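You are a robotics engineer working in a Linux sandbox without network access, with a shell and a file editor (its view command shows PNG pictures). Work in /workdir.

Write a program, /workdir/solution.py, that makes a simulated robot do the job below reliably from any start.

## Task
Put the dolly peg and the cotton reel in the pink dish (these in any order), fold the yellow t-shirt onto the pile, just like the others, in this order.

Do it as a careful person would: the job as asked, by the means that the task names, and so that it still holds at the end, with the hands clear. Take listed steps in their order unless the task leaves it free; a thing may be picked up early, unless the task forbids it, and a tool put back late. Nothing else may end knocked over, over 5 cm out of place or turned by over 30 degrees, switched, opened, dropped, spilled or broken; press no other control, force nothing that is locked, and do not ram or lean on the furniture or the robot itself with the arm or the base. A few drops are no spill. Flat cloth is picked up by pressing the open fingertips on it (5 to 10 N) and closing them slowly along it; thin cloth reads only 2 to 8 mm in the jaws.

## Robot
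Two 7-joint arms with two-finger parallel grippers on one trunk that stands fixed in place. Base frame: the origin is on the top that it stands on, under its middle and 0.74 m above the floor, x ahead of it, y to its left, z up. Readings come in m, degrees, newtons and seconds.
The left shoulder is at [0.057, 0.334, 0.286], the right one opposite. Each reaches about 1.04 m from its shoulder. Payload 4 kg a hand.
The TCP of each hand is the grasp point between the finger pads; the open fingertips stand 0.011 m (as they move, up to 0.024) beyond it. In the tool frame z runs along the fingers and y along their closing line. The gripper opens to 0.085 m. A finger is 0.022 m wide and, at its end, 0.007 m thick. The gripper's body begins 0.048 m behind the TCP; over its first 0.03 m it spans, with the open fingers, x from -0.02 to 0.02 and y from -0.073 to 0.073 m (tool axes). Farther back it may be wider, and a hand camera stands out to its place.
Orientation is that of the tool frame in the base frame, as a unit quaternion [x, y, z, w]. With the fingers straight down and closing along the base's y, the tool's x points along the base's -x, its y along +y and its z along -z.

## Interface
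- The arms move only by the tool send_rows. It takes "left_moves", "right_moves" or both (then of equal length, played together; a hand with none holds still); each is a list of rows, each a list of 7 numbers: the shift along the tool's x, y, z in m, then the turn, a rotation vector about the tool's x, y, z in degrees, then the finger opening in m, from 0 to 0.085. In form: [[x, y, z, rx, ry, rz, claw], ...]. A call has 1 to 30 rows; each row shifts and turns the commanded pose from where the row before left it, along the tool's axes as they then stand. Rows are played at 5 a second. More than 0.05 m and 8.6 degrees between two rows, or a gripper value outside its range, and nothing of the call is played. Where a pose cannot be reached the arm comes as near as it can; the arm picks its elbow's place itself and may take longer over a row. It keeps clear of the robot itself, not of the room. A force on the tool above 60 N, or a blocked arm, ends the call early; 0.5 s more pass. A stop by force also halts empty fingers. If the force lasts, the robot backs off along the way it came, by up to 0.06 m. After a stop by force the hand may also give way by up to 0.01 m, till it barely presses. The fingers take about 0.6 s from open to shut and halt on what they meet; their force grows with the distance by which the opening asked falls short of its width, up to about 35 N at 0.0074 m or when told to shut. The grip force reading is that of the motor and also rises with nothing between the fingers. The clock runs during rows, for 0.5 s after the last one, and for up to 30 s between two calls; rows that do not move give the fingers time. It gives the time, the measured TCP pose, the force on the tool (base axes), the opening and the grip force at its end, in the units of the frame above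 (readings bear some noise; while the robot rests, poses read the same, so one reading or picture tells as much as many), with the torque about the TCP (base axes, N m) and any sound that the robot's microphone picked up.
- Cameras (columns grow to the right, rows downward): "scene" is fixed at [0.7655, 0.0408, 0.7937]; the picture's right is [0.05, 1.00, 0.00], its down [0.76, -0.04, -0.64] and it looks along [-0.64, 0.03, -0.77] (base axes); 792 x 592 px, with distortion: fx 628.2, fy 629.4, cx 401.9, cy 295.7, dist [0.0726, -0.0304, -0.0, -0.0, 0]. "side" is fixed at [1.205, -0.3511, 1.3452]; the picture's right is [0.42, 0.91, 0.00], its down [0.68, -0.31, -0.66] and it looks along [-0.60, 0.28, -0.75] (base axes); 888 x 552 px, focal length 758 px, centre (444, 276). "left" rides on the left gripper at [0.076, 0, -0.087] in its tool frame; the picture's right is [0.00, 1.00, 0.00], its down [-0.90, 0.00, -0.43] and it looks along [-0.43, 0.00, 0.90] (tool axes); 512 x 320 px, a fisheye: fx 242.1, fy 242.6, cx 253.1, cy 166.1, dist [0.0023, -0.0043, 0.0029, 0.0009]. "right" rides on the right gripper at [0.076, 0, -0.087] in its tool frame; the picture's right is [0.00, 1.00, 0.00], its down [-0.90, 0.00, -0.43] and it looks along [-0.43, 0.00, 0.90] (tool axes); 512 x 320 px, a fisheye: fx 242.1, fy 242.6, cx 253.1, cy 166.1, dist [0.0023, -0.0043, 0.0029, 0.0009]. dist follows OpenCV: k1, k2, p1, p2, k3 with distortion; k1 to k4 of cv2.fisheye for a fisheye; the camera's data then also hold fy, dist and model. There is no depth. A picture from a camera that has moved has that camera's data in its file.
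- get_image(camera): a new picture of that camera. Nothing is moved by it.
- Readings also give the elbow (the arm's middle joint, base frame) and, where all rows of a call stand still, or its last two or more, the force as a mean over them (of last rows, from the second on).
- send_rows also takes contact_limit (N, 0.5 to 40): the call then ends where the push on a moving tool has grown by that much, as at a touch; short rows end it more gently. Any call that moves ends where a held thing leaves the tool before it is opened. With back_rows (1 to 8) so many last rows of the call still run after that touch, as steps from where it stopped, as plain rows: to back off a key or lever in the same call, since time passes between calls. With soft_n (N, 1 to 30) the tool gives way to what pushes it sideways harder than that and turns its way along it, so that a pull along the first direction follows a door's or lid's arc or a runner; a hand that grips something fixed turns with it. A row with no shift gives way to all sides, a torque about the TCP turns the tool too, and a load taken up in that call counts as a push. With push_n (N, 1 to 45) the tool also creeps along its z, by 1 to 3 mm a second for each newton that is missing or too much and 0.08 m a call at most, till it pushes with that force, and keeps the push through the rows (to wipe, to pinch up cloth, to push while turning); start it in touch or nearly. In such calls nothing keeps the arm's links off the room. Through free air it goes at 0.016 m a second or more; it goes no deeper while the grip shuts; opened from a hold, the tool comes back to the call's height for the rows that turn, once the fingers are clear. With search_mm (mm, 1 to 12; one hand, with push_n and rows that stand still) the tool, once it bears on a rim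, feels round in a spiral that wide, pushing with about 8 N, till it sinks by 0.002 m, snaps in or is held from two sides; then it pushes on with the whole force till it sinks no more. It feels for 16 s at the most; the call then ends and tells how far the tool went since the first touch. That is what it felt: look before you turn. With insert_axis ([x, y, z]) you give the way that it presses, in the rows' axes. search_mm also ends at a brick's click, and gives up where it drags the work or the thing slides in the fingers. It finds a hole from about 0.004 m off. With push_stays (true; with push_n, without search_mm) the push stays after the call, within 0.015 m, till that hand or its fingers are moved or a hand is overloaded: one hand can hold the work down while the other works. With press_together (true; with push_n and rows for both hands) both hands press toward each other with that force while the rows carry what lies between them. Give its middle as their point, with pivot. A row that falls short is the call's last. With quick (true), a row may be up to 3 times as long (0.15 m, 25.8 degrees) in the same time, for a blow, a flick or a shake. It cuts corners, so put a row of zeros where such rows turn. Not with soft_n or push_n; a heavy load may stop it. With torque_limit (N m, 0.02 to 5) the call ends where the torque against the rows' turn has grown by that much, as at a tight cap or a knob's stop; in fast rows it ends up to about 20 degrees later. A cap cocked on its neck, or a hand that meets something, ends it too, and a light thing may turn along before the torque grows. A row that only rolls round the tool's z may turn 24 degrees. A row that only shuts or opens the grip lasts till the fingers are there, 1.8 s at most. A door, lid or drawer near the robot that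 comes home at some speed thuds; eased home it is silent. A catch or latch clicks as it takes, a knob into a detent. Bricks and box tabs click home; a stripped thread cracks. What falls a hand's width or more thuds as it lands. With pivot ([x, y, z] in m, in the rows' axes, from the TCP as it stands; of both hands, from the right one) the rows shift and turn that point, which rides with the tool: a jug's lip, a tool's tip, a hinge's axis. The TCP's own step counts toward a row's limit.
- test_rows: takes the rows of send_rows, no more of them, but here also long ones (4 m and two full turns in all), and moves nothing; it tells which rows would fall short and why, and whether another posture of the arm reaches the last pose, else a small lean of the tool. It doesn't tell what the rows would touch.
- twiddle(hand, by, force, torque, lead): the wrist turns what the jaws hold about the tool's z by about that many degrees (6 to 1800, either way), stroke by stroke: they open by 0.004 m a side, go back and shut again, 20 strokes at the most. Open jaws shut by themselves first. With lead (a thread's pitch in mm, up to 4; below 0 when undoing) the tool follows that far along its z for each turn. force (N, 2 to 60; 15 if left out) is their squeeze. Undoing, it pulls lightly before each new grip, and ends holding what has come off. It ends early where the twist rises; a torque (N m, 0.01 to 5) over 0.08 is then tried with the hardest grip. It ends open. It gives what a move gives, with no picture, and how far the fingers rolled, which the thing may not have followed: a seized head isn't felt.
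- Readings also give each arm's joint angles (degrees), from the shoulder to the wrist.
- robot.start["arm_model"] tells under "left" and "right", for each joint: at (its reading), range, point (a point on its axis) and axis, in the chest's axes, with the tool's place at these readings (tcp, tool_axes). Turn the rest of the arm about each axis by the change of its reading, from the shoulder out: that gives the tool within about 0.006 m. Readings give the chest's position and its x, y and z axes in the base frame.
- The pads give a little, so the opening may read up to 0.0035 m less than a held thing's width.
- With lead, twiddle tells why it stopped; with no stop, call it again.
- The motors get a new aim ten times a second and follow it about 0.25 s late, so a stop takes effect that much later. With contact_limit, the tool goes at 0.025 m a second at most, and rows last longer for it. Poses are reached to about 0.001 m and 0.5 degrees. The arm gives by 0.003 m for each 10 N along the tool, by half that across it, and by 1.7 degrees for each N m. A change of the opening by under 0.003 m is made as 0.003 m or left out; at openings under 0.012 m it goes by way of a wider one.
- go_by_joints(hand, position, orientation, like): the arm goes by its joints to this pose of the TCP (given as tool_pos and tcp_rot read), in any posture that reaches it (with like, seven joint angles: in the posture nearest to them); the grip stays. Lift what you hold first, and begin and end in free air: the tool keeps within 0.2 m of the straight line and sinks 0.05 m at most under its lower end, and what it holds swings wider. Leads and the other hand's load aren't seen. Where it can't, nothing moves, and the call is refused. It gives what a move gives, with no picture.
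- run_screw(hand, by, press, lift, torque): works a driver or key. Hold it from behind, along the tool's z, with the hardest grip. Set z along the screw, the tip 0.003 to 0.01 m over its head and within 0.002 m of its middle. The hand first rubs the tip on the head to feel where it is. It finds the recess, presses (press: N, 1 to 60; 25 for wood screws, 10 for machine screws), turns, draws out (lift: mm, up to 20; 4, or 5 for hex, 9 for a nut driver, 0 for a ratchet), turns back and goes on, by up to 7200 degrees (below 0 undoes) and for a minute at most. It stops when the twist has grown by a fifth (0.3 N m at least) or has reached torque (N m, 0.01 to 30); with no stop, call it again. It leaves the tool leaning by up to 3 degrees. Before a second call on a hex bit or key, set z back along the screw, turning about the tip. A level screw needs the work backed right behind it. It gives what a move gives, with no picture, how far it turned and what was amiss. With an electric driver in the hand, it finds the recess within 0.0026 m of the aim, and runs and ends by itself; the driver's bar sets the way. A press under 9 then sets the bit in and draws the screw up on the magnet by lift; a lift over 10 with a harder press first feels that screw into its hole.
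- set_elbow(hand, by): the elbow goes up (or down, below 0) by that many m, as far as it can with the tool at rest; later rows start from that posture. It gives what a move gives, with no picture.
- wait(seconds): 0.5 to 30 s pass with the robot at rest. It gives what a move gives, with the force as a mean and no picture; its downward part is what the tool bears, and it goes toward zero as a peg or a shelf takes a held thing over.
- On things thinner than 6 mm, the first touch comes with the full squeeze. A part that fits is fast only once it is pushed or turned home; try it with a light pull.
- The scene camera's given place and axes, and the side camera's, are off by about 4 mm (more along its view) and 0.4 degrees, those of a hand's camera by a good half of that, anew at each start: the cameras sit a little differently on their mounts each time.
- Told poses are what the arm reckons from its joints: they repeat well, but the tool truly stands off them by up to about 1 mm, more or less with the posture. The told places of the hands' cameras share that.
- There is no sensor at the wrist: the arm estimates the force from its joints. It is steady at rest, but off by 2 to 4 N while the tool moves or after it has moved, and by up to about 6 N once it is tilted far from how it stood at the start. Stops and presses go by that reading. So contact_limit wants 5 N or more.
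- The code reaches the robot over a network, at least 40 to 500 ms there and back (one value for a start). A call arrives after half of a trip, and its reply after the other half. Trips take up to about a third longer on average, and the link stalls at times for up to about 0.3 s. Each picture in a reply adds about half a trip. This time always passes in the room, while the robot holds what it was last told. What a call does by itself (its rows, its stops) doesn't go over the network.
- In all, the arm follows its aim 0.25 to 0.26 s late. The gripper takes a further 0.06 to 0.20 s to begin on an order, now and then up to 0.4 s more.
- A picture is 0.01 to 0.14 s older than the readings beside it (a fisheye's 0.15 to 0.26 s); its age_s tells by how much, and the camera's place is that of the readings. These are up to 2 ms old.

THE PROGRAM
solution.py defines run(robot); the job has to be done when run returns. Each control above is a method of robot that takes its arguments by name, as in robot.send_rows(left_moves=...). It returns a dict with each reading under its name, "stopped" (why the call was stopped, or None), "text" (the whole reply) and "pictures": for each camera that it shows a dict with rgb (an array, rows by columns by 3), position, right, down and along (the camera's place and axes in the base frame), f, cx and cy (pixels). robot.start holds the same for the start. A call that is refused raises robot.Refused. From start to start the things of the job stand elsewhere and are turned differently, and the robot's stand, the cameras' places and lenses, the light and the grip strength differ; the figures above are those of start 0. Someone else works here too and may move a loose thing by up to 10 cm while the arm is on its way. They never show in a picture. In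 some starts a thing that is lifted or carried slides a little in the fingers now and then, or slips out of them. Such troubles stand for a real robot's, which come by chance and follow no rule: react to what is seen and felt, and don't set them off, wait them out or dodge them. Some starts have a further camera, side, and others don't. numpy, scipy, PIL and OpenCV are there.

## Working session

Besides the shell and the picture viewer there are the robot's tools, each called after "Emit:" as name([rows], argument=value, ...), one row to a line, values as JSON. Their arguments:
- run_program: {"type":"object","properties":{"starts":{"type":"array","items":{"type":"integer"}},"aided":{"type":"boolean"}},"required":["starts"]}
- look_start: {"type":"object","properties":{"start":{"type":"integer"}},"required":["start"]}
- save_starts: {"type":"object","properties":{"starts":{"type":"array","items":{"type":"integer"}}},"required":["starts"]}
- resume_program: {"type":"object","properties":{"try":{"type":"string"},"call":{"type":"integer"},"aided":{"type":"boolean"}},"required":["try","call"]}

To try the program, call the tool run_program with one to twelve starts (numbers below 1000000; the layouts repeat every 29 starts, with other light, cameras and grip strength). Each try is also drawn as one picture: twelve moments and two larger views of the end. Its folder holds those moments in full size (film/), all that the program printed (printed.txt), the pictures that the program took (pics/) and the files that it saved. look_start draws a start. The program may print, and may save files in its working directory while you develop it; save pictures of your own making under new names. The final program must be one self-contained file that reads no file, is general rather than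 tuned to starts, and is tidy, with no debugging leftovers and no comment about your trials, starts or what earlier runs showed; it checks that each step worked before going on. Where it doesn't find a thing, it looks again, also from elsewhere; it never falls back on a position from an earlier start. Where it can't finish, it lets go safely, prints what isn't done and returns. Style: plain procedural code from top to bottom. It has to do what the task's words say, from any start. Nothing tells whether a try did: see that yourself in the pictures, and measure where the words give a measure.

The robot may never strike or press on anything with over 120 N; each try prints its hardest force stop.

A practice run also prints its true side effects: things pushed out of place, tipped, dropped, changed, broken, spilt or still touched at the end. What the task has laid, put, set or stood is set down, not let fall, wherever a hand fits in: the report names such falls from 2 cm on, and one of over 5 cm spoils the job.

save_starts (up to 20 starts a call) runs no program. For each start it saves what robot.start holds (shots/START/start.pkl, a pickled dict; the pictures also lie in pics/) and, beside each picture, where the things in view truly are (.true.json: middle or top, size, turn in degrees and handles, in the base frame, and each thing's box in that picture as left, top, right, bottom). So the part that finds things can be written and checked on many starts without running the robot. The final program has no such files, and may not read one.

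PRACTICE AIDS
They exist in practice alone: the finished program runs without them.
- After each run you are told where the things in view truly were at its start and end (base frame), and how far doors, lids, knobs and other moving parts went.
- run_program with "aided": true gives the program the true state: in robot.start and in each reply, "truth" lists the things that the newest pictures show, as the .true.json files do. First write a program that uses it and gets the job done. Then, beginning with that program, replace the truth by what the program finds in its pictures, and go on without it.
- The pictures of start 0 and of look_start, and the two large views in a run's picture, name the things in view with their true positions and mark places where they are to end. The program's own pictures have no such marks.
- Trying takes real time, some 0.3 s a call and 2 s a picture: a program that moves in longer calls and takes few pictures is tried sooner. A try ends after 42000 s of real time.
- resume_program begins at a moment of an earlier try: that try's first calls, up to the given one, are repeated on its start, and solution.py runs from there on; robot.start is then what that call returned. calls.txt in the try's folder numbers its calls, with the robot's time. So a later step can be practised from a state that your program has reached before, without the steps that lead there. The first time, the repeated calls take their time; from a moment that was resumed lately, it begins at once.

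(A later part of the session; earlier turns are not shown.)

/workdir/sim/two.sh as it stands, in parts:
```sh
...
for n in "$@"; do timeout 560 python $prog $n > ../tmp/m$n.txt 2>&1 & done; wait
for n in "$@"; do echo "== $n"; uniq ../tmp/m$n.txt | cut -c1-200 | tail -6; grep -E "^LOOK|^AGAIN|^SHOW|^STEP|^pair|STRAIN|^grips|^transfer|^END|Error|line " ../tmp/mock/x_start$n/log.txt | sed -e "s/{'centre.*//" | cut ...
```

```bash
cd /workdir && for s in 33 60 32; do echo "=== $s"; awk '/^spots/{on=1} on{print} /^END/{exit}' runs/019_start$s/log.txt | sed -e "s/{'centre.*//" | grep -v "get_image\|'camera'" | cut -c1-220 | head -64; done
```

```text
=== 33
spots [-0.07  -0.075  0.077 -0.074] 0.1927281459798622 0.2061127526406181
pair 2.40 left [ 0.231 -0.3    0.012 -4.452  0.282 -0.358] -> [ 0.213 -0.111  0.062 -1.309] right [ 0.371 -0.344  0.012  0.156 -0.028  0.178] -> [0.177 0.031 0.062 1.833]
221 t=625.0 real=11903 press_and_shut/pinch/put_on_pile {'left_moves': 30, 'right_moves': 30}
      l [0.2502, -0.2397, 0.1412] F[0.3, 0.0, 0.4] o0.0619 g0.0 q[51, 44, -43, 93, 60, 46, 109]
      r [0.3668, -0.3356, 0.1394] F[-0.5, 1.3, 0.2] o0.0616 g0.0 q[13, 17, 28, 125, -24, 45, 40]
222 t=627.1 real=11924 press_and_shut/pinch/put_on_pile {'left_moves': 5, 'right_moves': 5}
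      l [0.2248, -0.2916, 0.0394] F[0.0, -0.8, 0.7] o0.0619 g0.0 q[60, 56, -37, 90, 78, 41, 116]
      r [0.3711, -0.3483, 0.0376] F[-0.6, 0.1, -1.2] o0.0616 g0.1 q[-1, 33, 17, 129, -40, 30, 61]
223 t=632.5 real=12163 press_and_shut/pinch/put_on_pile {'left_moves': 4, 'right_moves': 4, 'push_n': 8}
      l [0.2337, -0.2995, 0.0286] F[1.8, -0.2, 8.5] o0.0047 g32.8 q[60, 58, -36, 88, 79, 41, 115]
      r [0.3707, -0.345, 0.0281] F[-1.4, 2.0, 9.1] o0.0047 g32.7 q[-2, 35, 15, 129, -42, 28, 63]
224 t=634.4 real=12247 carry/put_on_pile/fold_shirt {'left_moves': 4, 'right_moves': 4}
      l [0.2473, -0.2236, 0.103] F[2.7, -1.6, 0.3] o0.0047 g32.5 q[54, 51, -44, 85, 55, 58, 116]
      r [0.3937, -0.2739, 0.1058] F[-2.4, 2.3, -0.2] o0.0044 g33.0 q[34, 26, 38, 123, -29, 42, 22]
SHOW lifted 0 1899 
228 t=639.6 real=12442 carry/put_on_pile/fold_shirt {'left_moves': 29, 'right_moves': 29}
      l [0.2801, -0.155, 0.2833] F[3.3, -1.2, 0.4] o0.0047 g32.7 q[45, 33, -42, 75, 29, 76, 84]
      r [0.4312, -0.1318, 0.2802] F[-2.8, 0.5, -2.2] o0.0044 g32.9 q[42, 22, 36, 91, -27, 80, 11]
      # left hand out of reach, approached as far as the arm can: row 10 (row 10: the arm would meet the other arm; short by 0.001 m and 4.0 degrees)
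229 t=644.5 real=12616 carry/put_on_pile/fold_shirt {'left_moves': 19, 'right_moves': 19}
      l [0.3857, -0.0771, 0.2711] F[-1.1, 2.1, 2.1] o0.0044 g32.1 q[74, 52, -2, 58, 47, 107, -3]
      r [0.3585, 0.0697, 0.2791] F[-0.9, -3.9, -2.7] o0.0039 g33.0 q[57, 12, 13, 106, -22, 40, 74]
SHOW over 
shift 0.20752191929493144
231 t=648.7 real=12771 carry/lay_down/put_on_pile {'left_moves': 13, 'right_moves': 13}
      l [0.2065, -0.1149, 0.0859] F[-0.8, 2.3, 1.2] o0.0044 g33.0 q[66, 38, -18, 100, 29, 46, -26]
      r [0.1904, 0.0262, 0.0842] F[1.1, 0.1, 1.1] o0.0039 g32.9 q[53, 35, 4, 114, -37, 48, 84]
SHOW down 
233 t=651.5 real=12873 let_go/lay_down/put_on_pile {'left_moves': 1, 'right_moves': 1}
      l [0.2061, -0.1154, 0.0865] F[1.5, 0.0, 0.9] o0.0304 g0.0 q[66, 38, -18, 101, 29, 46, -26]
      r [0.1906, 0.0267, 0.0841] F[0.5, 3.0, 0.0] o0.0299 g0.0 q[53, 35, 4, 114, -37, 48, 84]
234 t=653.4 real=12922 let_go/lay_down/put_on_pile {'left_moves': 4, 'right_moves': 4}
      l [0.1515, -0.1286, 0.1966] F[0.3, -0.2, 0.4] o0.0304 g0.0 q[70, 30, -22, 92, 23, 64, -26]
      r [0.1608, 0.0059, 0.1939] F[0.4, 0.8, -1.4] o0.0299 g0.1 q[56, 19, 6, 114, -31, 61, 73]
   STRAIN right 6.86 3 / 10 [ 0.177 -0.     0.204  1.363 -0.321  0.064]
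   STRAIN left 6.86 3 / 10 [ 0.232 -0.011  0.22  -0.962  0.121  0.486]
235 t=658.1 real=12940 travel/look_over/lies_neatly {'right_moves': 29, 'left_moves': 29}
      l [0.222, -0.0334, 0.2463] F[-10.4, -31.7, 6.3] o0.0 g24.0 q[68, 34, -15, 79, 20, 95, -30]
      r [0.1924, 0.0099, 0.2291] F[10.6, 30.6, -3.6] o0.0 g26.2 q[21, 31, -51, 97, 4, 72, 7]
      # left hand out of reach, approached as far as the arm can: row 6 (row 6: the arm would meet the other arm; short by 0.012 m and 8.0 degrees)
236 t=659.5 real=12948 travel/look_over/lies_neatly {'right_moves': 23, 'left_moves': 23}
      l [0.2288, -0.0337, 0.2449] F[-9.4, -38.6, 6.2] o0.0 g24.1 q[66, 28, -15, 86, 20, 85, -31]
      r [0.1983, 0.0198, 0.2287] F[10.1, 40.3, -3.6] o0.0 g26.1 q[22, 32, -49, 95, 3, 73, 4]
      # left hand out of reach, approached as far as the arm can: row 2 (row 2: the arm would meet the other arm; short by 0.014 m and 7.0 degrees)
237 t=660.6 real=12953 travel/look_over/lies_neatly {'right_moves': 22, 'left_moves': 22}
      l [0.2297, -0.0364, 0.2444] F[-8.7, -39.3, 5.9] o0.0 g23.6 q[66, 28, -15, 87, 21, 84, -31]
      r [0.1984, 0.0176, 0.2282] F[9.6, 41.4, -5.2] o0.0 g25.7 q[22, 33, -49, 95, 2, 73, 4]
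      # left hand out of reach, approached as far as the arm can: row 1 (row 1: the arm would meet the other arm; short by 0.017 m and 7.0 degrees)
238 t=661.6 real=12959 travel/look_over/lies_neatly {'right_moves': 21, 'left_moves': 21}
      l [0.2317, -0.0372, 0.2446] F[-8.1, -40.0, 7.2] o0.0 g23.8 q[66, 27, -15, 87, 20, 83, -31]
      r [0.1997, 0.0186, 0.2284] F[9.1, 41.1, -5.3] o0.0 g25.4 q[22, 34, -48, 94, 2, 74, 3]
      # left hand out of reach, approached as far as the arm can: row 1 (row 1: the arm would meet the other arm; short by 0.016 m and 7.0 degrees)
239 t=663.2 real=12967 travel/look_over/lies_neatly {'right_moves': 21, 'left_moves': 21}
      l [0.2346, -0.0395, 0.2448] F[0.0, -0.4, 1.7] o0.0 g24.5 q[66, 27, -16, 87, 21, 82, -31]
      r [0.2008, 0.0184, 0.2279] F[-2.2, 3.7, -0.7] o0.0 g25.6 q[24, 35, -47, 92, 2, 77, 2]
      STOP stopped in row 2 (left hand): the arm was blocked (hand on the other arm); the commanded pose is now the measured one
      # left hand out of reach, approached as far as the arm can: row 1 (row 1: the arm would meet the other arm; short by 0.014 m and 6.0 degrees)
      # stops so far: 1
      # stopped in row 2 (left hand): the arm was blocked (hand on the other arm); the commanded pose is now the measured one
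240 go_by_joints stand_up/travel/look_over/lies_neatly REFUSED it found no way there; nothing moved
   STRAIN right 8.74 3 / 4 [ 0.255 -0.03   0.301 -0.029  0.     0.   ]
241 t=667.5 real=12985 stand_up/travel/look_over {'right_moves': 15}
      r [0.2642, -0.0292, 0.3206] F[23.6, 15.6, -9.9] o0.0 g25.6 q[32, 7, -25, 97, 2, 73, -60]
      # stops so far: 1
=== 60
spots [-0.07  -0.075  0.068 -0.078] 0.18345066825945872 0.2105546270907345
pair 0.84 right [ 0.219 -0.296  0.012 -0.531 -0.39   0.438] -> [ 0.288 -0.088  0.062  2.121] left [ 0.357 -0.307  0.012  0.935 -0.477 -0.342] -> [0.213 0.029 0.062 2.121]
295 t=774.8 real=14295 press_and_shut/pinch/put_on_pile {'right_moves': 16, 'left_moves': 16}
      l [0.3683, -0.3009, 0.0401] F[0.7, -0.5, 1.5] o0.0624 g0.1 q[48, 73, -7, 39, -28, 73, -94]
      r [0.2275, -0.3074, 0.0385] F[0.0, 2.0, -0.3] o0.0619 g0.0 q[-2, 42, 26, 135, -40, 48, 35]
296 t=782.9 real=14627 press_and_shut/pinch/put_on_pile {'right_moves': 4, 'left_moves': 4, 'push_n': 8}
      l [0.3603, -0.3087, 0.0323] F[-0.3, -1.0, 10.0] o0.0076 g15.8 q[48, 74, -7, 39, -29, 72, -94]
      r [0.223, -0.2993, 0.0287] F[1.9, 2.3, 10.4] o0.0076 g10.9 q[-2, 44, 24, 136, -43, 46, 37]
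297 t=785.3 real=14721 carry/put_on_pile/fold_shirt {'right_moves': 5, 'left_moves': 5}
      l [0.3641, -0.2288, 0.1016] F[-0.6, -0.9, -0.2] o0.0067 g14.7 q[57, 55, 0, 58, -11, 68, -81]
      r [0.2278, -0.2409, 0.0946] F[2.7, 2.3, -1.8] o0.0063 g8.0 q[-20, 42, 14, 138, -46, 59, 60]
SHOW lifted 0 1700 
301 t=793.1 real=14970 carry/put_on_pile/fold_shirt {'right_moves': 30, 'left_moves': 30}
      l [0.3435, 0.0645, 0.2874] F[1.2, -3.1, -0.8] o0.0053 g23.8 q[50, 8, 21, 105, -19, 64, -140]
      r [0.4068, -0.0741, 0.2827] F[-2.1, 3.6, -0.6] o0.0048 g24.2 q[-7, 12, -29, 107, -25, 52, 110]
302 t=795.1 real=15028 carry/put_on_pile/fold_shirt {'right_moves': 3, 'left_moves': 3}
      l [0.3806, 0.1335, 0.2876] F[0.5, -2.2, -0.2] o0.0053 g23.7 q[45, 10, 24, 101, -13, 70, -138]
      r [0.4538, 0.0035, 0.285] F[-0.6, 2.4, -0.7] o0.0048 g23.8 q[11, 27, -27, 83, -9, 65, 91]
SHOW over 
shift 0.6132292535522339
304 t=798.9 real=15167 carry/lay_down/put_on_pile {'right_moves': 14, 'left_moves': 14}
      l [0.2268, 0.0344, 0.085] F[1.3, -1.5, 0.9] o0.0053 g23.1 q[48, 23, 2, 135, -51, 21, -120]
      r [0.2855, -0.1027, 0.0856] F[0.2, 3.3, 1.0] o0.0048 g23.5 q[19, 26, -24, 129, 4, 26, 78]
SHOW down 
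306 t=801.2 real=15259 let_go/lay_down/put_on_pile {'left_moves': 1, 'right_moves': 1}
      l [0.2267, 0.0345, 0.0854] F[0.2, -0.6, 0.6] o0.03 g0.1 q[48, 23, 2, 135, -51, 21, -120]
      r [0.2855, -0.1018, 0.085] F[-0.3, 2.3, -1.3] o0.0296 g0.0 q[19, 26, -24, 128, 4, 26, 78]
307 t=802.7 real=15301 let_go/lay_down/put_on_pile {'left_moves': 4, 'right_moves': 4}
      l [0.1884, 0.0207, 0.1951] F[-0.1, -0.7, 0.2] o0.03 g0.1 q[69, 5, 16, 128, -25, 39, -157]
      r [0.2458, -0.134, 0.1948] F[-0.3, 0.6, -0.6] o0.03 g0.0 q[8, 5, -30, 127, -8, 48, 89]
308 t=807.0 real=15347 travel/look_over/lies_neatly {'left_moves': 17, 'right_moves': 17}
      l [0.3067, 0.0004, 0.3238] F[1.3, -0.6, -0.9] o0.0 g18.8 q[57, 14, 6, 87, -2, 79, -57]
      r [0.5405, -0.3404, 0.3829] F[-1.7, 1.7, -0.6] o0.0 g19.8 q[-1, 24, 1, 63, 0, 94, -3]
310 t=810.7 real=15363 travel/look_over/lies_neatly {'right_moves': 10, 'left_moves': 10}
      l [0.4588, 0.3401, 0.3843] F[-0.3, -0.7, 0.4] o0.0 g18.6 q[20, 12, 28, 80, -6, 90, 3]
      r [0.2478, -0.0047, 0.324] F[-0.6, 0.2, 0.3] o0.0 g19.9 q[42, 11, -22, 92, 4, 78, -63]
311 t=812.3 real=15369 stand_up/travel/look_over/lies_neatly {'hand': 'left'}
      l [0.4596, 0.3394, 0.3842] F[-0.4, -2.2, 0.8] o0.0 g18.7 q[11, 12, 16, 80, -3, 89, 0]
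SHOW end 0.197 0.197 0.96 
END [-0.005  0.034  0.025 -0.045] -4.934728622436527
=== 32
spots [-0.067 -0.073  0.073 -0.072] 0.18254670925201608 0.2045435443076935
pair 1.09 right [ 0.192 -0.109  0.012 -0.625 -0.461  0.555] -> [0.065 0.507 0.062 1.021] left [ 0.332 -0.105  0.012  0.492 -0.393 -0.006] -> [0.139 0.625 0.062 1.021]
180 t=433.7 real=6480 press_and_shut/pinch/put_on_pile {'right_moves': 13, 'left_moves': 13}
      l [0.3401, -0.1061, 0.0403] F[-1.5, 0.2, 0.5] o0.0621 g0.1 q[49, 55, 4, 74, -21, 68, -64]
      r [0.2034, -0.1207, 0.0377] F[-1.0, 0.2, -1.9] o0.0614 g0.1 q[9, 45, -2, 138, -64, 38, 18]
      # hardest press of base, trunk or arm so far: 36 N
      # stops so far: 1
181 t=441.9 real=6924 press_and_shut/pinch/put_on_pile {'right_moves': 4, 'left_moves': 4, 'push_n': 8}
      l [0.3322, -0.1074, 0.0321] F[-2.5, 0.6, 9.7] o0.0083 g14.0 q[50, 56, 3, 75, -21, 66, -64]
      r [0.1987, -0.1109, 0.0303] F[2.6, 4.6, 12.4] o0.009 g28.7 q[8, 47, -5, 139, -69, 36, 23]
      # hardest press of base, trunk or arm so far: 36 N
      # stops so far: 1
182 t=444.2 real=7056 carry/put_on_pile/fold_shirt {'right_moves': 7, 'left_moves': 7}
      l [0.3376, -0.0278, 0.1015] F[-2.8, -1.4, -0.1] o0.007 g9.7 q[43, 40, 1, 93, -18, 59, -48]
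      r [0.1896, -0.0348, 0.1037] F[1.3, 0.1, -0.3] o0.0077 g26.9 q[92, 22, 34, 129, -25, 34, -59]
      # hardest press of base, trunk or arm so far: 36 N
      # stops so far: 1
SHOW lifted 0 1822 
186 t=449.9 real=7345 carry/put_on_pile/fold_shirt {'right_moves': 21, 'left_moves': 21}
      l [0.3019, 0.5257, 0.2821] F[-2.5, -2.3, 3.0] o0.0067 g9.0 q[-4, 0, 35, 112, 1, 66, -20]
      r [0.2206, 0.3933, 0.2719] F[-0.4, 3.7, -1.4] o0.0067 g24.2 q[87, 35, 13, 80, -5, 21, -17]
      # hardest press of base, trunk or arm so far: 36 N
      # stops so far: 1
SHOW over 
shift 0.6831869258956982
188 t=453.9 real=7569 carry/lay_down/put_on_pile {'right_moves': 15, 'left_moves': 15}
      l [0.1467, 0.6171, 0.0848] F[-1.2, -2.8, 1.3] o0.0067 g9.5 q[-47, 32, 38, 121, -26, 48, 44]
      r [0.068, 0.4934, 0.0821] F[0.7, 1.5, -1.9] o0.0064 g23.9 q[68, 77, -22, 36, -32, 53, 5]
      # hardest press of base, trunk or arm so far: 36 N
      # stops so far: 1
SHOW down 
190 t=455.4 real=7655 let_go/lay_down/put_on_pile {'left_moves': 1, 'right_moves': 1}
      l [0.1476, 0.6173, 0.0854] F[0.1, 1.3, 0.1] o0.0301 g0.1 q[-47, 32, 38, 121, -26, 48, 44]
      r [0.064, 0.4923, 0.0794] F[-3.3, 1.0, 1.3] o0.0307 g0.1 q[68, 77, -23, 36, -32, 54, 5]
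      # hardest press of base, trunk or arm so far: 36 N
      # stops so far: 1
   STRAIN right 0.98 3 / 4 [ 0.051  0.494  0.174  1.028 -0.745  0.611]
191 t=457.2 real=7723 let_go/lay_down/put_on_pile {'left_moves': 5, 'right_moves': 5}
      l [0.1059, 0.6521, 0.1957] F[-0.2, 0.6, -1.5] o0.0301 g0.0 q[-48, 22, 46, 109, -15, 68, 42]
      r [0.0658, 0.481, 0.1874] F[-1.8, 0.3, -1.7] o0.0304 g0.2 q[65, 67, -25, 42, -34, 55, 3]
      # hardest press of base, trunk or arm so far: 36 N
      # stops so far: 1
   STRAIN right 1.61 3 / 13 [ 0.125  0.356  0.207  0.838 -0.726  0.288]
192 t=462.4 real=7738 travel/look_over/lies_neatly {'left_moves': 21, 'right_moves': 21}
      l [0.152, 0.5368, 0.3239] F[-0.5, 0.1, 0.1] o0.0 g23.2 q[-29, -14, 28, 114, 7, 78, 47]
      r [0.4615, -0.2598, 0.3824] F[-0.6, 2.1, -1.4] o0.0 g23.7 q[15, 13, 7, 78, -2, 89, -8]
      # hardest press of base, trunk or arm so far: 36 N
      # stops so far: 1
193 t=465.4 real=7748 stand_up/travel/look_over/lies_neatly {'hand': 'left'}
      l [0.1519, 0.5374, 0.3249] F[0.9, -0.5, 0.8] o0.0 g23.7 q[-77, -11, -9, 113, -2, 78, 62]
      # hardest press of base, trunk or arm so far: 36 N
      # stops so far: 1
195 t=466.7 real=7754 travel/look_over/lies_neatly {'left_moves': 2, 'right_moves': 2}
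      l [0.0916, 0.5293, 0.3242] F[-0.1, 0.6, 1.1] o0.0 g22.9 q[-67, -15, 11, 116, 3, 79, 83]
      r [0.4601, -0.2596, 0.3837] F[0.1, 1.6, -1.5] o0.0 g23.6 q[15, 12, 7, 78, -2, 90, -8]
      # hardest press of base, trunk or arm so far: 36 N
      # stops so far: 1
SHOW end 0.189 0.196 0.96 
END [ 0.005  0.018  0.026 -0.006] -22.472629547119183
```

```bash
cd /workdir; wc -l sol/*; cat sol/1_motion.py
```

```text
  303 sol/1_motion.py
  166 sol/2_sight.py
  365 sol/3_things.py
  564 sol/4_cloth.py
   64 sol/9_run.py
    1 sol/build.sh
   82 sol/dev.py
    4 sol/variants.py
 1549 total
"""Put the dolly peg and the cotton reel in the dish, then fold the t-shirt onto the pile.

A hand's pose is [x, y, z, heading, lean x, lean y]: the place of the shut fingertips, the
direction of the hand's camera (the jaws close across it) and how the fingers lean from
straight down, in radians. A flat thing's frame is (origin, angle of its second axis).
"""
import cv2
import numpy as np
from scipy.spatial.transform import Rotation

HANDS = ("left", "right")
OTHER = {"left": "right", "right": "left"}
SIDE = {"left": 1.0, "right": -1.0}
SHOULDER = {"left": np.array([0.06, 0.334, 0.286]), "right": np.array([0.06, -0.334, 0.286])}
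TRUNK = np.array([-0.03, 0.0])
UPPER_ARM, FOREARM, HAND, TIP = 0.4208, 0.3143, 0.334, 0.024

# Balls that stand for a hand: place in the tool frame from the fingertips, and radius.
HAND_BALLS = np.array([
    [0, 0, -0.02, 0.02], [0, 0.035, -0.08, 0.03], [0, -0.035, -0.08, 0.03],
    [0, 0, -0.14, 0.045], [0, 0, -0.2, 0.045], [0, 0, -0.27, 0.048], [0, 0, -HAND, 0.052],
    [0.076, 0, -0.115, 0.022], [0.055, 0.02, -0.2, 0.033], [0.055, -0.02, -0.2, 0.033]])
RADII = np.r_[HAND_BALLS[:, 3], [0.046] * 4, [0.056], [0.046] * 4, [0.056], [0.047] * 4]
PITCHES = np.radians(np.arange(-52, 53, 4))

now = {}  # what is known at present: readings, grips, pictures and the things found


# ---------------------------------------------------------------- geometry

def unit(angle):
    return np.array([np.cos(angle), np.sin(angle)])


def bearing(vector):
    return np.arctan2(vector[1], vector[0])


def wrap(angle, period=2 * np.pi):
    return (angle + period / 2) % period - period / 2


def place(frame, points):
    """Base coordinates of points given across and along a flat thing."""
    origin, angle = frame
    return origin + np.asarray(points) @ np.array([unit(angle - np.pi / 2), unit(angle)])


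def local(frame, points):
    origin, angle = frame
    return (np.asarray(points) - origin) @ np.array([unit(angle - np.pi / 2), unit(angle)]).T


def rectangle(size):
    return np.array([[1, 1], [1, -1], [-1, -1], [-1, 1]]) * np.array(size) / 2


def gap_to(frame, size, points):
    """How far points lie outside a rectangle (below zero inside it)."""
    out = np.abs(local(frame, points)) - np.array(size) / 2
    return np.linalg.norm(np.maximum(out, 0), axis=-1) + np.minimum(out.max(axis=-1), 0)


# ---------------------------------------------------------------- the arms

def rotation(poses):
    poses = np.atleast_2d(poses)
    zero = np.zeros(len(poses))
    lean = Rotation.from_rotvec(np.c_[poses[:, 5], -poses[:, 4], zero])
    return lean * Rotation.from_quat(np.c_[np.cos(poses[:, 3] / 2), np.sin(poses[:, 3] / 2), zero, zero])


def note(reply):
    """Keep the readings of a reply, with each hand's pose in this program's terms."""
    now["reply"] = reply
    for hand in HANDS:
        turn = Rotation.from_quat(reply[hand + "_tcp_rot"])
        axis = turn.apply([0, 0, 1])
        tip = np.array(reply[hand + "_tool_pos"]) + TIP * axis
        lean = np.arccos(np.clip(-axis[2], -1, 1)) * unit(bearing(axis))
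        camera = (Rotation.from_rotvec([-lean[1], lean[0], 0]) * turn).apply([1, 0, 0])
        outward = bearing(tip - HAND * axis - SHOULDER[hand])
        now[hand] = np.r_[tip, outward + wrap(bearing(camera) - outward), lean]
    return reply


def skeleton(hand, poses):
    """Centres of the balls that stand for an arm with its elbow up, for each pose."""
    poses = np.atleast_2d(poses)
    axes = rotation(poses).as_matrix()
    balls = poses[:, None, :3] + np.einsum("nij,kj->nki", axes, HAND_BALLS[:, :3])
    shoulder, wrist = SHOULDER[hand], balls[:, 6]
    span = wrist - shoulder
    flat, far = np.linalg.norm(span[:, :2], axis=1) + 1e-9, np.linalg.norm(span, axis=1)
    opening = (UPPER_ARM ** 2 + far ** 2 - FOREARM ** 2) / (2 * UPPER_ARM * far)
    rise = np.arctan2(span[:, 2], flat) + np.arccos(np.clip(opening, -1, 1))
    elbow = shoulder + UPPER_ARM * np.c_[span[:, :2] * (np.cos(rise) / flat)[:, None], np.sin(rise)]
    share = np.arange(1, 6)[None, :, None] / 5
    column = shoulder * np.c_[np.ones((4, 2)), [0.75, 0.5, 0.25, 0.05]]
    return np.concatenate([balls, wrist[:, None] + (elbow - wrist)[:, None] * share,
                           elbow[:, None] + (shoulder - elbow)[:, None] * share,
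                           np.broadcast_to(column, (len(poses), 4, 3))], axis=1)


def strain(hand, poses, other_pose=None):
    """Cost of poses for nearing a joint limit, the robot, the table or a wall; 1 is tight."""
    poses = np.atleast_2d(poses)
    balls = skeleton(hand, poses)
    wrist, elbow = balls[:, 6], balls[:, 14]
    span = wrist - SHOULDER[hand]
    far = np.linalg.norm(span, axis=1)
    forearm, (camera, _, fingers) = (wrist - elbow) / FOREARM, rotation(poses).as_matrix().transpose(2, 0, 1)
    bend = np.arccos(np.clip(np.sum(forearm * fingers, axis=1), -1, 1))
    outward = np.arctan2(span[:, 1], span[:, 0])
    droop = np.sum(np.cross(forearm, fingers)[:, :2] * unit(outward + np.pi / 2).T, axis=1)
    twist = np.arctan2(np.sum(np.cross(camera, forearm) * fingers, axis=1), np.sum(camera * forearm, axis=1))
    roll = poses[:, 3] - outward
    roll += wrap(twist - roll) * np.clip(droop / 0.3, 0, 1)
    excess = [(far - 0.70) / 0.022, (0.29 - far) / 0.025, (bend - 1.85) / 0.14, (0.25 - droop) / 0.4,
              (0.16 - np.linalg.norm(span[:, :2], axis=1)) / 0.06, (np.abs(roll) - 2.5) / 0.4]
    cost = sum(np.maximum(term, 0) ** 2 for term in excess)

    def crowding(gaps, wanted):
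        return np.maximum(1 - gaps.reshape(len(poses), -1).min(axis=1) / wanted, 0) ** 2

    def between(mine, fixed, radii):
        squares = (mine ** 2).sum(-1)[..., None] + (fixed ** 2).sum(-1) - 2 * mine @ fixed.T
        return np.sqrt(np.maximum(squares, 0)) - RADII[:mine.shape[1], None] - radii

    moving, radii = balls[:, :19], RADII[:19]
    others = skeleton(OTHER[hand], now[OTHER[hand]] if other_pose is None else other_pose)[0]
    cost += 3 * crowding(between(moving, others, RADII), 0.05)
    cost += 3 * crowding(between(balls[:, :10], balls[0, 19:], RADII[19:]), 0.035)
    cost += 3 * crowding(np.linalg.norm(moving[..., :2] - TRUNK, axis=2) - radii - 0.035, 0.04)
    cost += 3 * crowding(moving[:, 1:, 2] - radii[1:], 0.025)
    low, high = now["room"]
    inside = np.minimum(moving[..., :2] - low, high - moving[..., :2]).min(axis=2)
    return cost + 3 * crowding(inside - radii, 0.03)


def easiest(hand, poses, other_pose=None, extra=0.0):
    """The least strained of some poses, upright ones first, and its cost."""
    poses = np.asarray(poses)
    cost = strain(hand, poses, other_pose) + 0.6 * (poses[:, 4:] ** 2).sum(axis=1) + extra
    return poses[np.argmin(cost)].copy(), cost.min()


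def level_poses(point, headings, pitches=PITCHES):
    """Poses at a point that keep both fingertips equally high, either way round."""
    return np.array([[*point, heading, *(pitch * unit(heading))]
                     for given in headings for heading in wrap(given, np.pi) + np.pi * np.array([-1, 0, 1])
                     for pitch in pitches])


def relax(hand, pose, before, other_pose):
    """The pose with the lean, not far from the one before, that eases the arm most."""
    steps = np.radians([-27, -19, -12, -7, -3, 0, 3, 7, 12, 19, 27])
    change = np.stack(np.meshgrid(steps, steps), axis=-1).reshape(-1, 2)
    poses = np.c_[np.tile(pose[:4], (len(change), 1)), before[4:6] + change]
    return easiest(hand, poses, other_pose, 0.6 * (change ** 2).sum(axis=1))[0]


def eased(hand, pose, other_pose):
    """The pose as it is, or leaning otherwise if it strains the arm."""
    return relax(hand, pose, pose, other_pose) if strain(hand, pose, other_pose)[0] > 0.6 else pose


def part_way(hand, begin, goal, share):
    """A pose part of the way to another; a wide swing goes round the front of the arm's base."""
    pose = begin + share * (goal - begin)
    spokes = np.array([begin[:2], goal[:2]]) - SHOULDER[hand][:2]
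    angles = bearing(spokes.T)
    if abs(angles[1] - angles[0]) > 1.7:
        radius = max(np.interp(share, (0, 1), np.linalg.norm(spokes, axis=1)), 0.28 * np.sin(np.pi * share))
        pose[:2] = SHOULDER[hand][:2] + radius * unit(np.interp(share, (0, 1), angles))
    return pose


def plan(ways, start=None):
    """Poses and openings, close together, along the hands' ways.

    A way is a list of (target, opening). A target is [x, y, z], with a heading, or with a
    heading and a lean; None keeps the pose or the opening.
    """
    last = {hand: np.r_[(start or now)[hand], now["grip"][hand]] for hand in HANDS}
    track = [dict(last)]
    for leg in zip(*ways.values()):
        begin, goal, given = dict(last), {}, {}
        for hand, (target, opening) in zip(ways, leg):
            target = last[hand][:6] if target is None else np.asarray(target, float)
            goal[hand] = np.r_[target, last[hand][len(target):6], last[hand][6] if opening is None else opening]
            given[hand] = len(target) == 6
        middle = {hand: part_way(hand, begin[hand], goal[hand], 0.5) for hand in ways}
        parts = max(max(np.linalg.norm(middle[hand][:3] - begin[hand][:3]) / 0.04,
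                        abs(goal[hand][3] - begin[hand][3]) / 0.5, 1) for hand in ways)
        for share in np.linspace(0, 1, int(np.ceil(parts)) + 1)[1:]:
            for hand in ways:
                pose = part_way(hand, begin[hand], goal[hand], share)[:6]
                if not given[hand]:
                    pose = relax(hand, pose, last[hand], last[OTHER[hand]][:6])
                elif share < 1:
                    pose = eased(hand, pose, last[OTHER[hand]][:6])
                last[hand] = np.r_[pose, goal[hand][6]]
            track.append(dict(last))
    return {hand: np.array([step[hand] for step in track]) for hand in ways}


def in_rows(tracks, pace):
    """The tracks in steps that fit a row, and the rows for these steps."""
    rows_needed = 0
    for track in tracks.values():
        turns = rotation(track)
        tcp = track[:, :3] - TIP * turns.apply([0, 0, 1])
        rows_needed = np.maximum(rows_needed, np.maximum(
            np.linalg.norm(np.diff(tcp, axis=0), axis=1) / pace, (turns[:-1].inv() * turns[1:]).magnitude() / 0.135))
    clock = np.r_[0, np.cumsum(rows_needed + 1e-3)]
    ticks = np.linspace(0, clock[-1], int(np.ceil(clock[-1])) + 1)
    steps, rows = {}, {}
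    for hand, track in tracks.items():
        poses = np.array([np.interp(ticks, clock, column) for column in track[:, :6].T]).T
        steps[hand] = np.c_[poses, track[np.minimum(np.searchsorted(clock, ticks), len(track) - 1), 6]]
        turns = rotation(poses)
        shifts = turns[:-1].inv().apply(np.diff(poses[:, :3] - TIP * turns.apply([0, 0, 1]), axis=0))
        rows[hand] = np.c_[shifts, np.degrees((turns[:-1].inv() * turns[1:]).as_rotvec()), steps[hand][1:, 6]]
    return steps, rows


def move(robot, ways, pace=0.045, **options):
    """Play the ways of one or both hands, passing over steps out of reach; true if they got to their ends."""
    tracks = plan(ways)
    for _ in range(8):
        steps, rows = in_rows(tracks, pace)
        reply = note(robot.send_rows(**{hand + "_moves": rows[hand][:30].tolist() for hand in ways}, **options))
        misses = sum(np.linalg.norm((steps[hand][1:31, :6] - now[hand]) * [1, 1, 1, 0.05, 0.05, 0.05], axis=1)
                     for hand in ways)
        short = misses[-1] > 0.012 * len(ways)
        reached = 1 + np.argmin(misses) if short else len(misses)
        for hand in ways:
            now["grip"][hand] = steps[hand][reached, 6]
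        last = len(steps[hand]) - 1
        if reply["stopped"] or reached == last:
            return not reply["stopped"] and not short
        tracks = {hand: np.vstack([np.r_[now[hand], now["grip"][hand]], steps[hand][min(reached + 1 + 3 * short, last):]])
                  for hand in ways}
    return False


def set_grip(robot, openings, **options):
    """Stand still and take each hand through its list of openings."""
    rows = {hand + "_moves": [[0, 0, 0, 0, 0, 0, float(width)] for width in widths]
            for hand, widths in openings.items()}
    for hand, widths in openings.items():
        now["grip"][hand] = widths[-1]
    return not note(robot.send_rows(**rows, **options))["stopped"]


def width_in(hand):
    return now["reply"][hand + "_opening"]


def raised(pose, by):
    return np.asarray(pose, float) + np.r_[0, 0, by, np.zeros(len(pose) - 3)]


def at_height(pose, height):
    return raised(pose, height - pose[2])


def lower(robot, hand, pose):
    """Bring a hand gently down to a pose; false if it bears on something on the way."""
    idle = now["reply"][hand + "_force"][2]
    move(robot, {hand: [(pose, None)]}, contact_limit=8)
    for _ in range(14):  # the arm's own drag can pass for a touch, so the force at rest decides
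        if now[hand][2] < pose[2] + 0.003 or now["reply"][hand + "_force"][2] > idle + 8:
            break
        move(robot, {hand: [(at_height(pose, max(pose[2], now[hand][2] - 0.004)), None)]})
    return now[hand][2] < pose[2] + 0.006


def rest_pose(hand):
    return np.array([0.46, SIDE[hand] * 0.26, 0.36, 0.0, 0.0, 0.0])


def stand_up(robot, hand, pose):
    """Bring a free hand to a pose high over the table, with the elbow up and the wrist unwound."""
    outward = bearing(skeleton(hand, pose)[0, 6] - SHOULDER[hand])
    swing, roll = -SIDE[hand] * np.degrees([outward, pose[3] - outward])
    try:
        note(robot.go_by_joints(hand=hand, position=(pose[:3] - TIP * rotation(pose).apply([0, 0, 1])[0]).tolist(),
                                orientation=rotation(pose).as_quat()[0].tolist(), like=[swing, 10, 0, 95, 0, 75, roll]))
    except robot.Refused:
        move(robot, {hand: [(pose, None)]})


def travel(robot, goals):
    """Take free hands up and over to poses with their fingers shut; by the joints where rows leave an arm awry."""
    move(robot, {hand: [(at_height(now[hand][:3], 0.13) if now[hand][2] < 0.11 else None, None), (goal, 0.0)]
                 for hand, goal in goals.items()})
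    for hand, goal in goals.items():
        angles = now["reply"][hand + "_joint angles"]
        awry = abs(angles[2]) > 25 or abs(angles[4]) > 90 or angles[5] < 0
        if now[hand][2] > 0.12 and goal[2] > 0.17 and (awry or np.linalg.norm(now[hand][:3] - goal[:3]) > 0.03):
            stand_up(robot, hand, goal)
```

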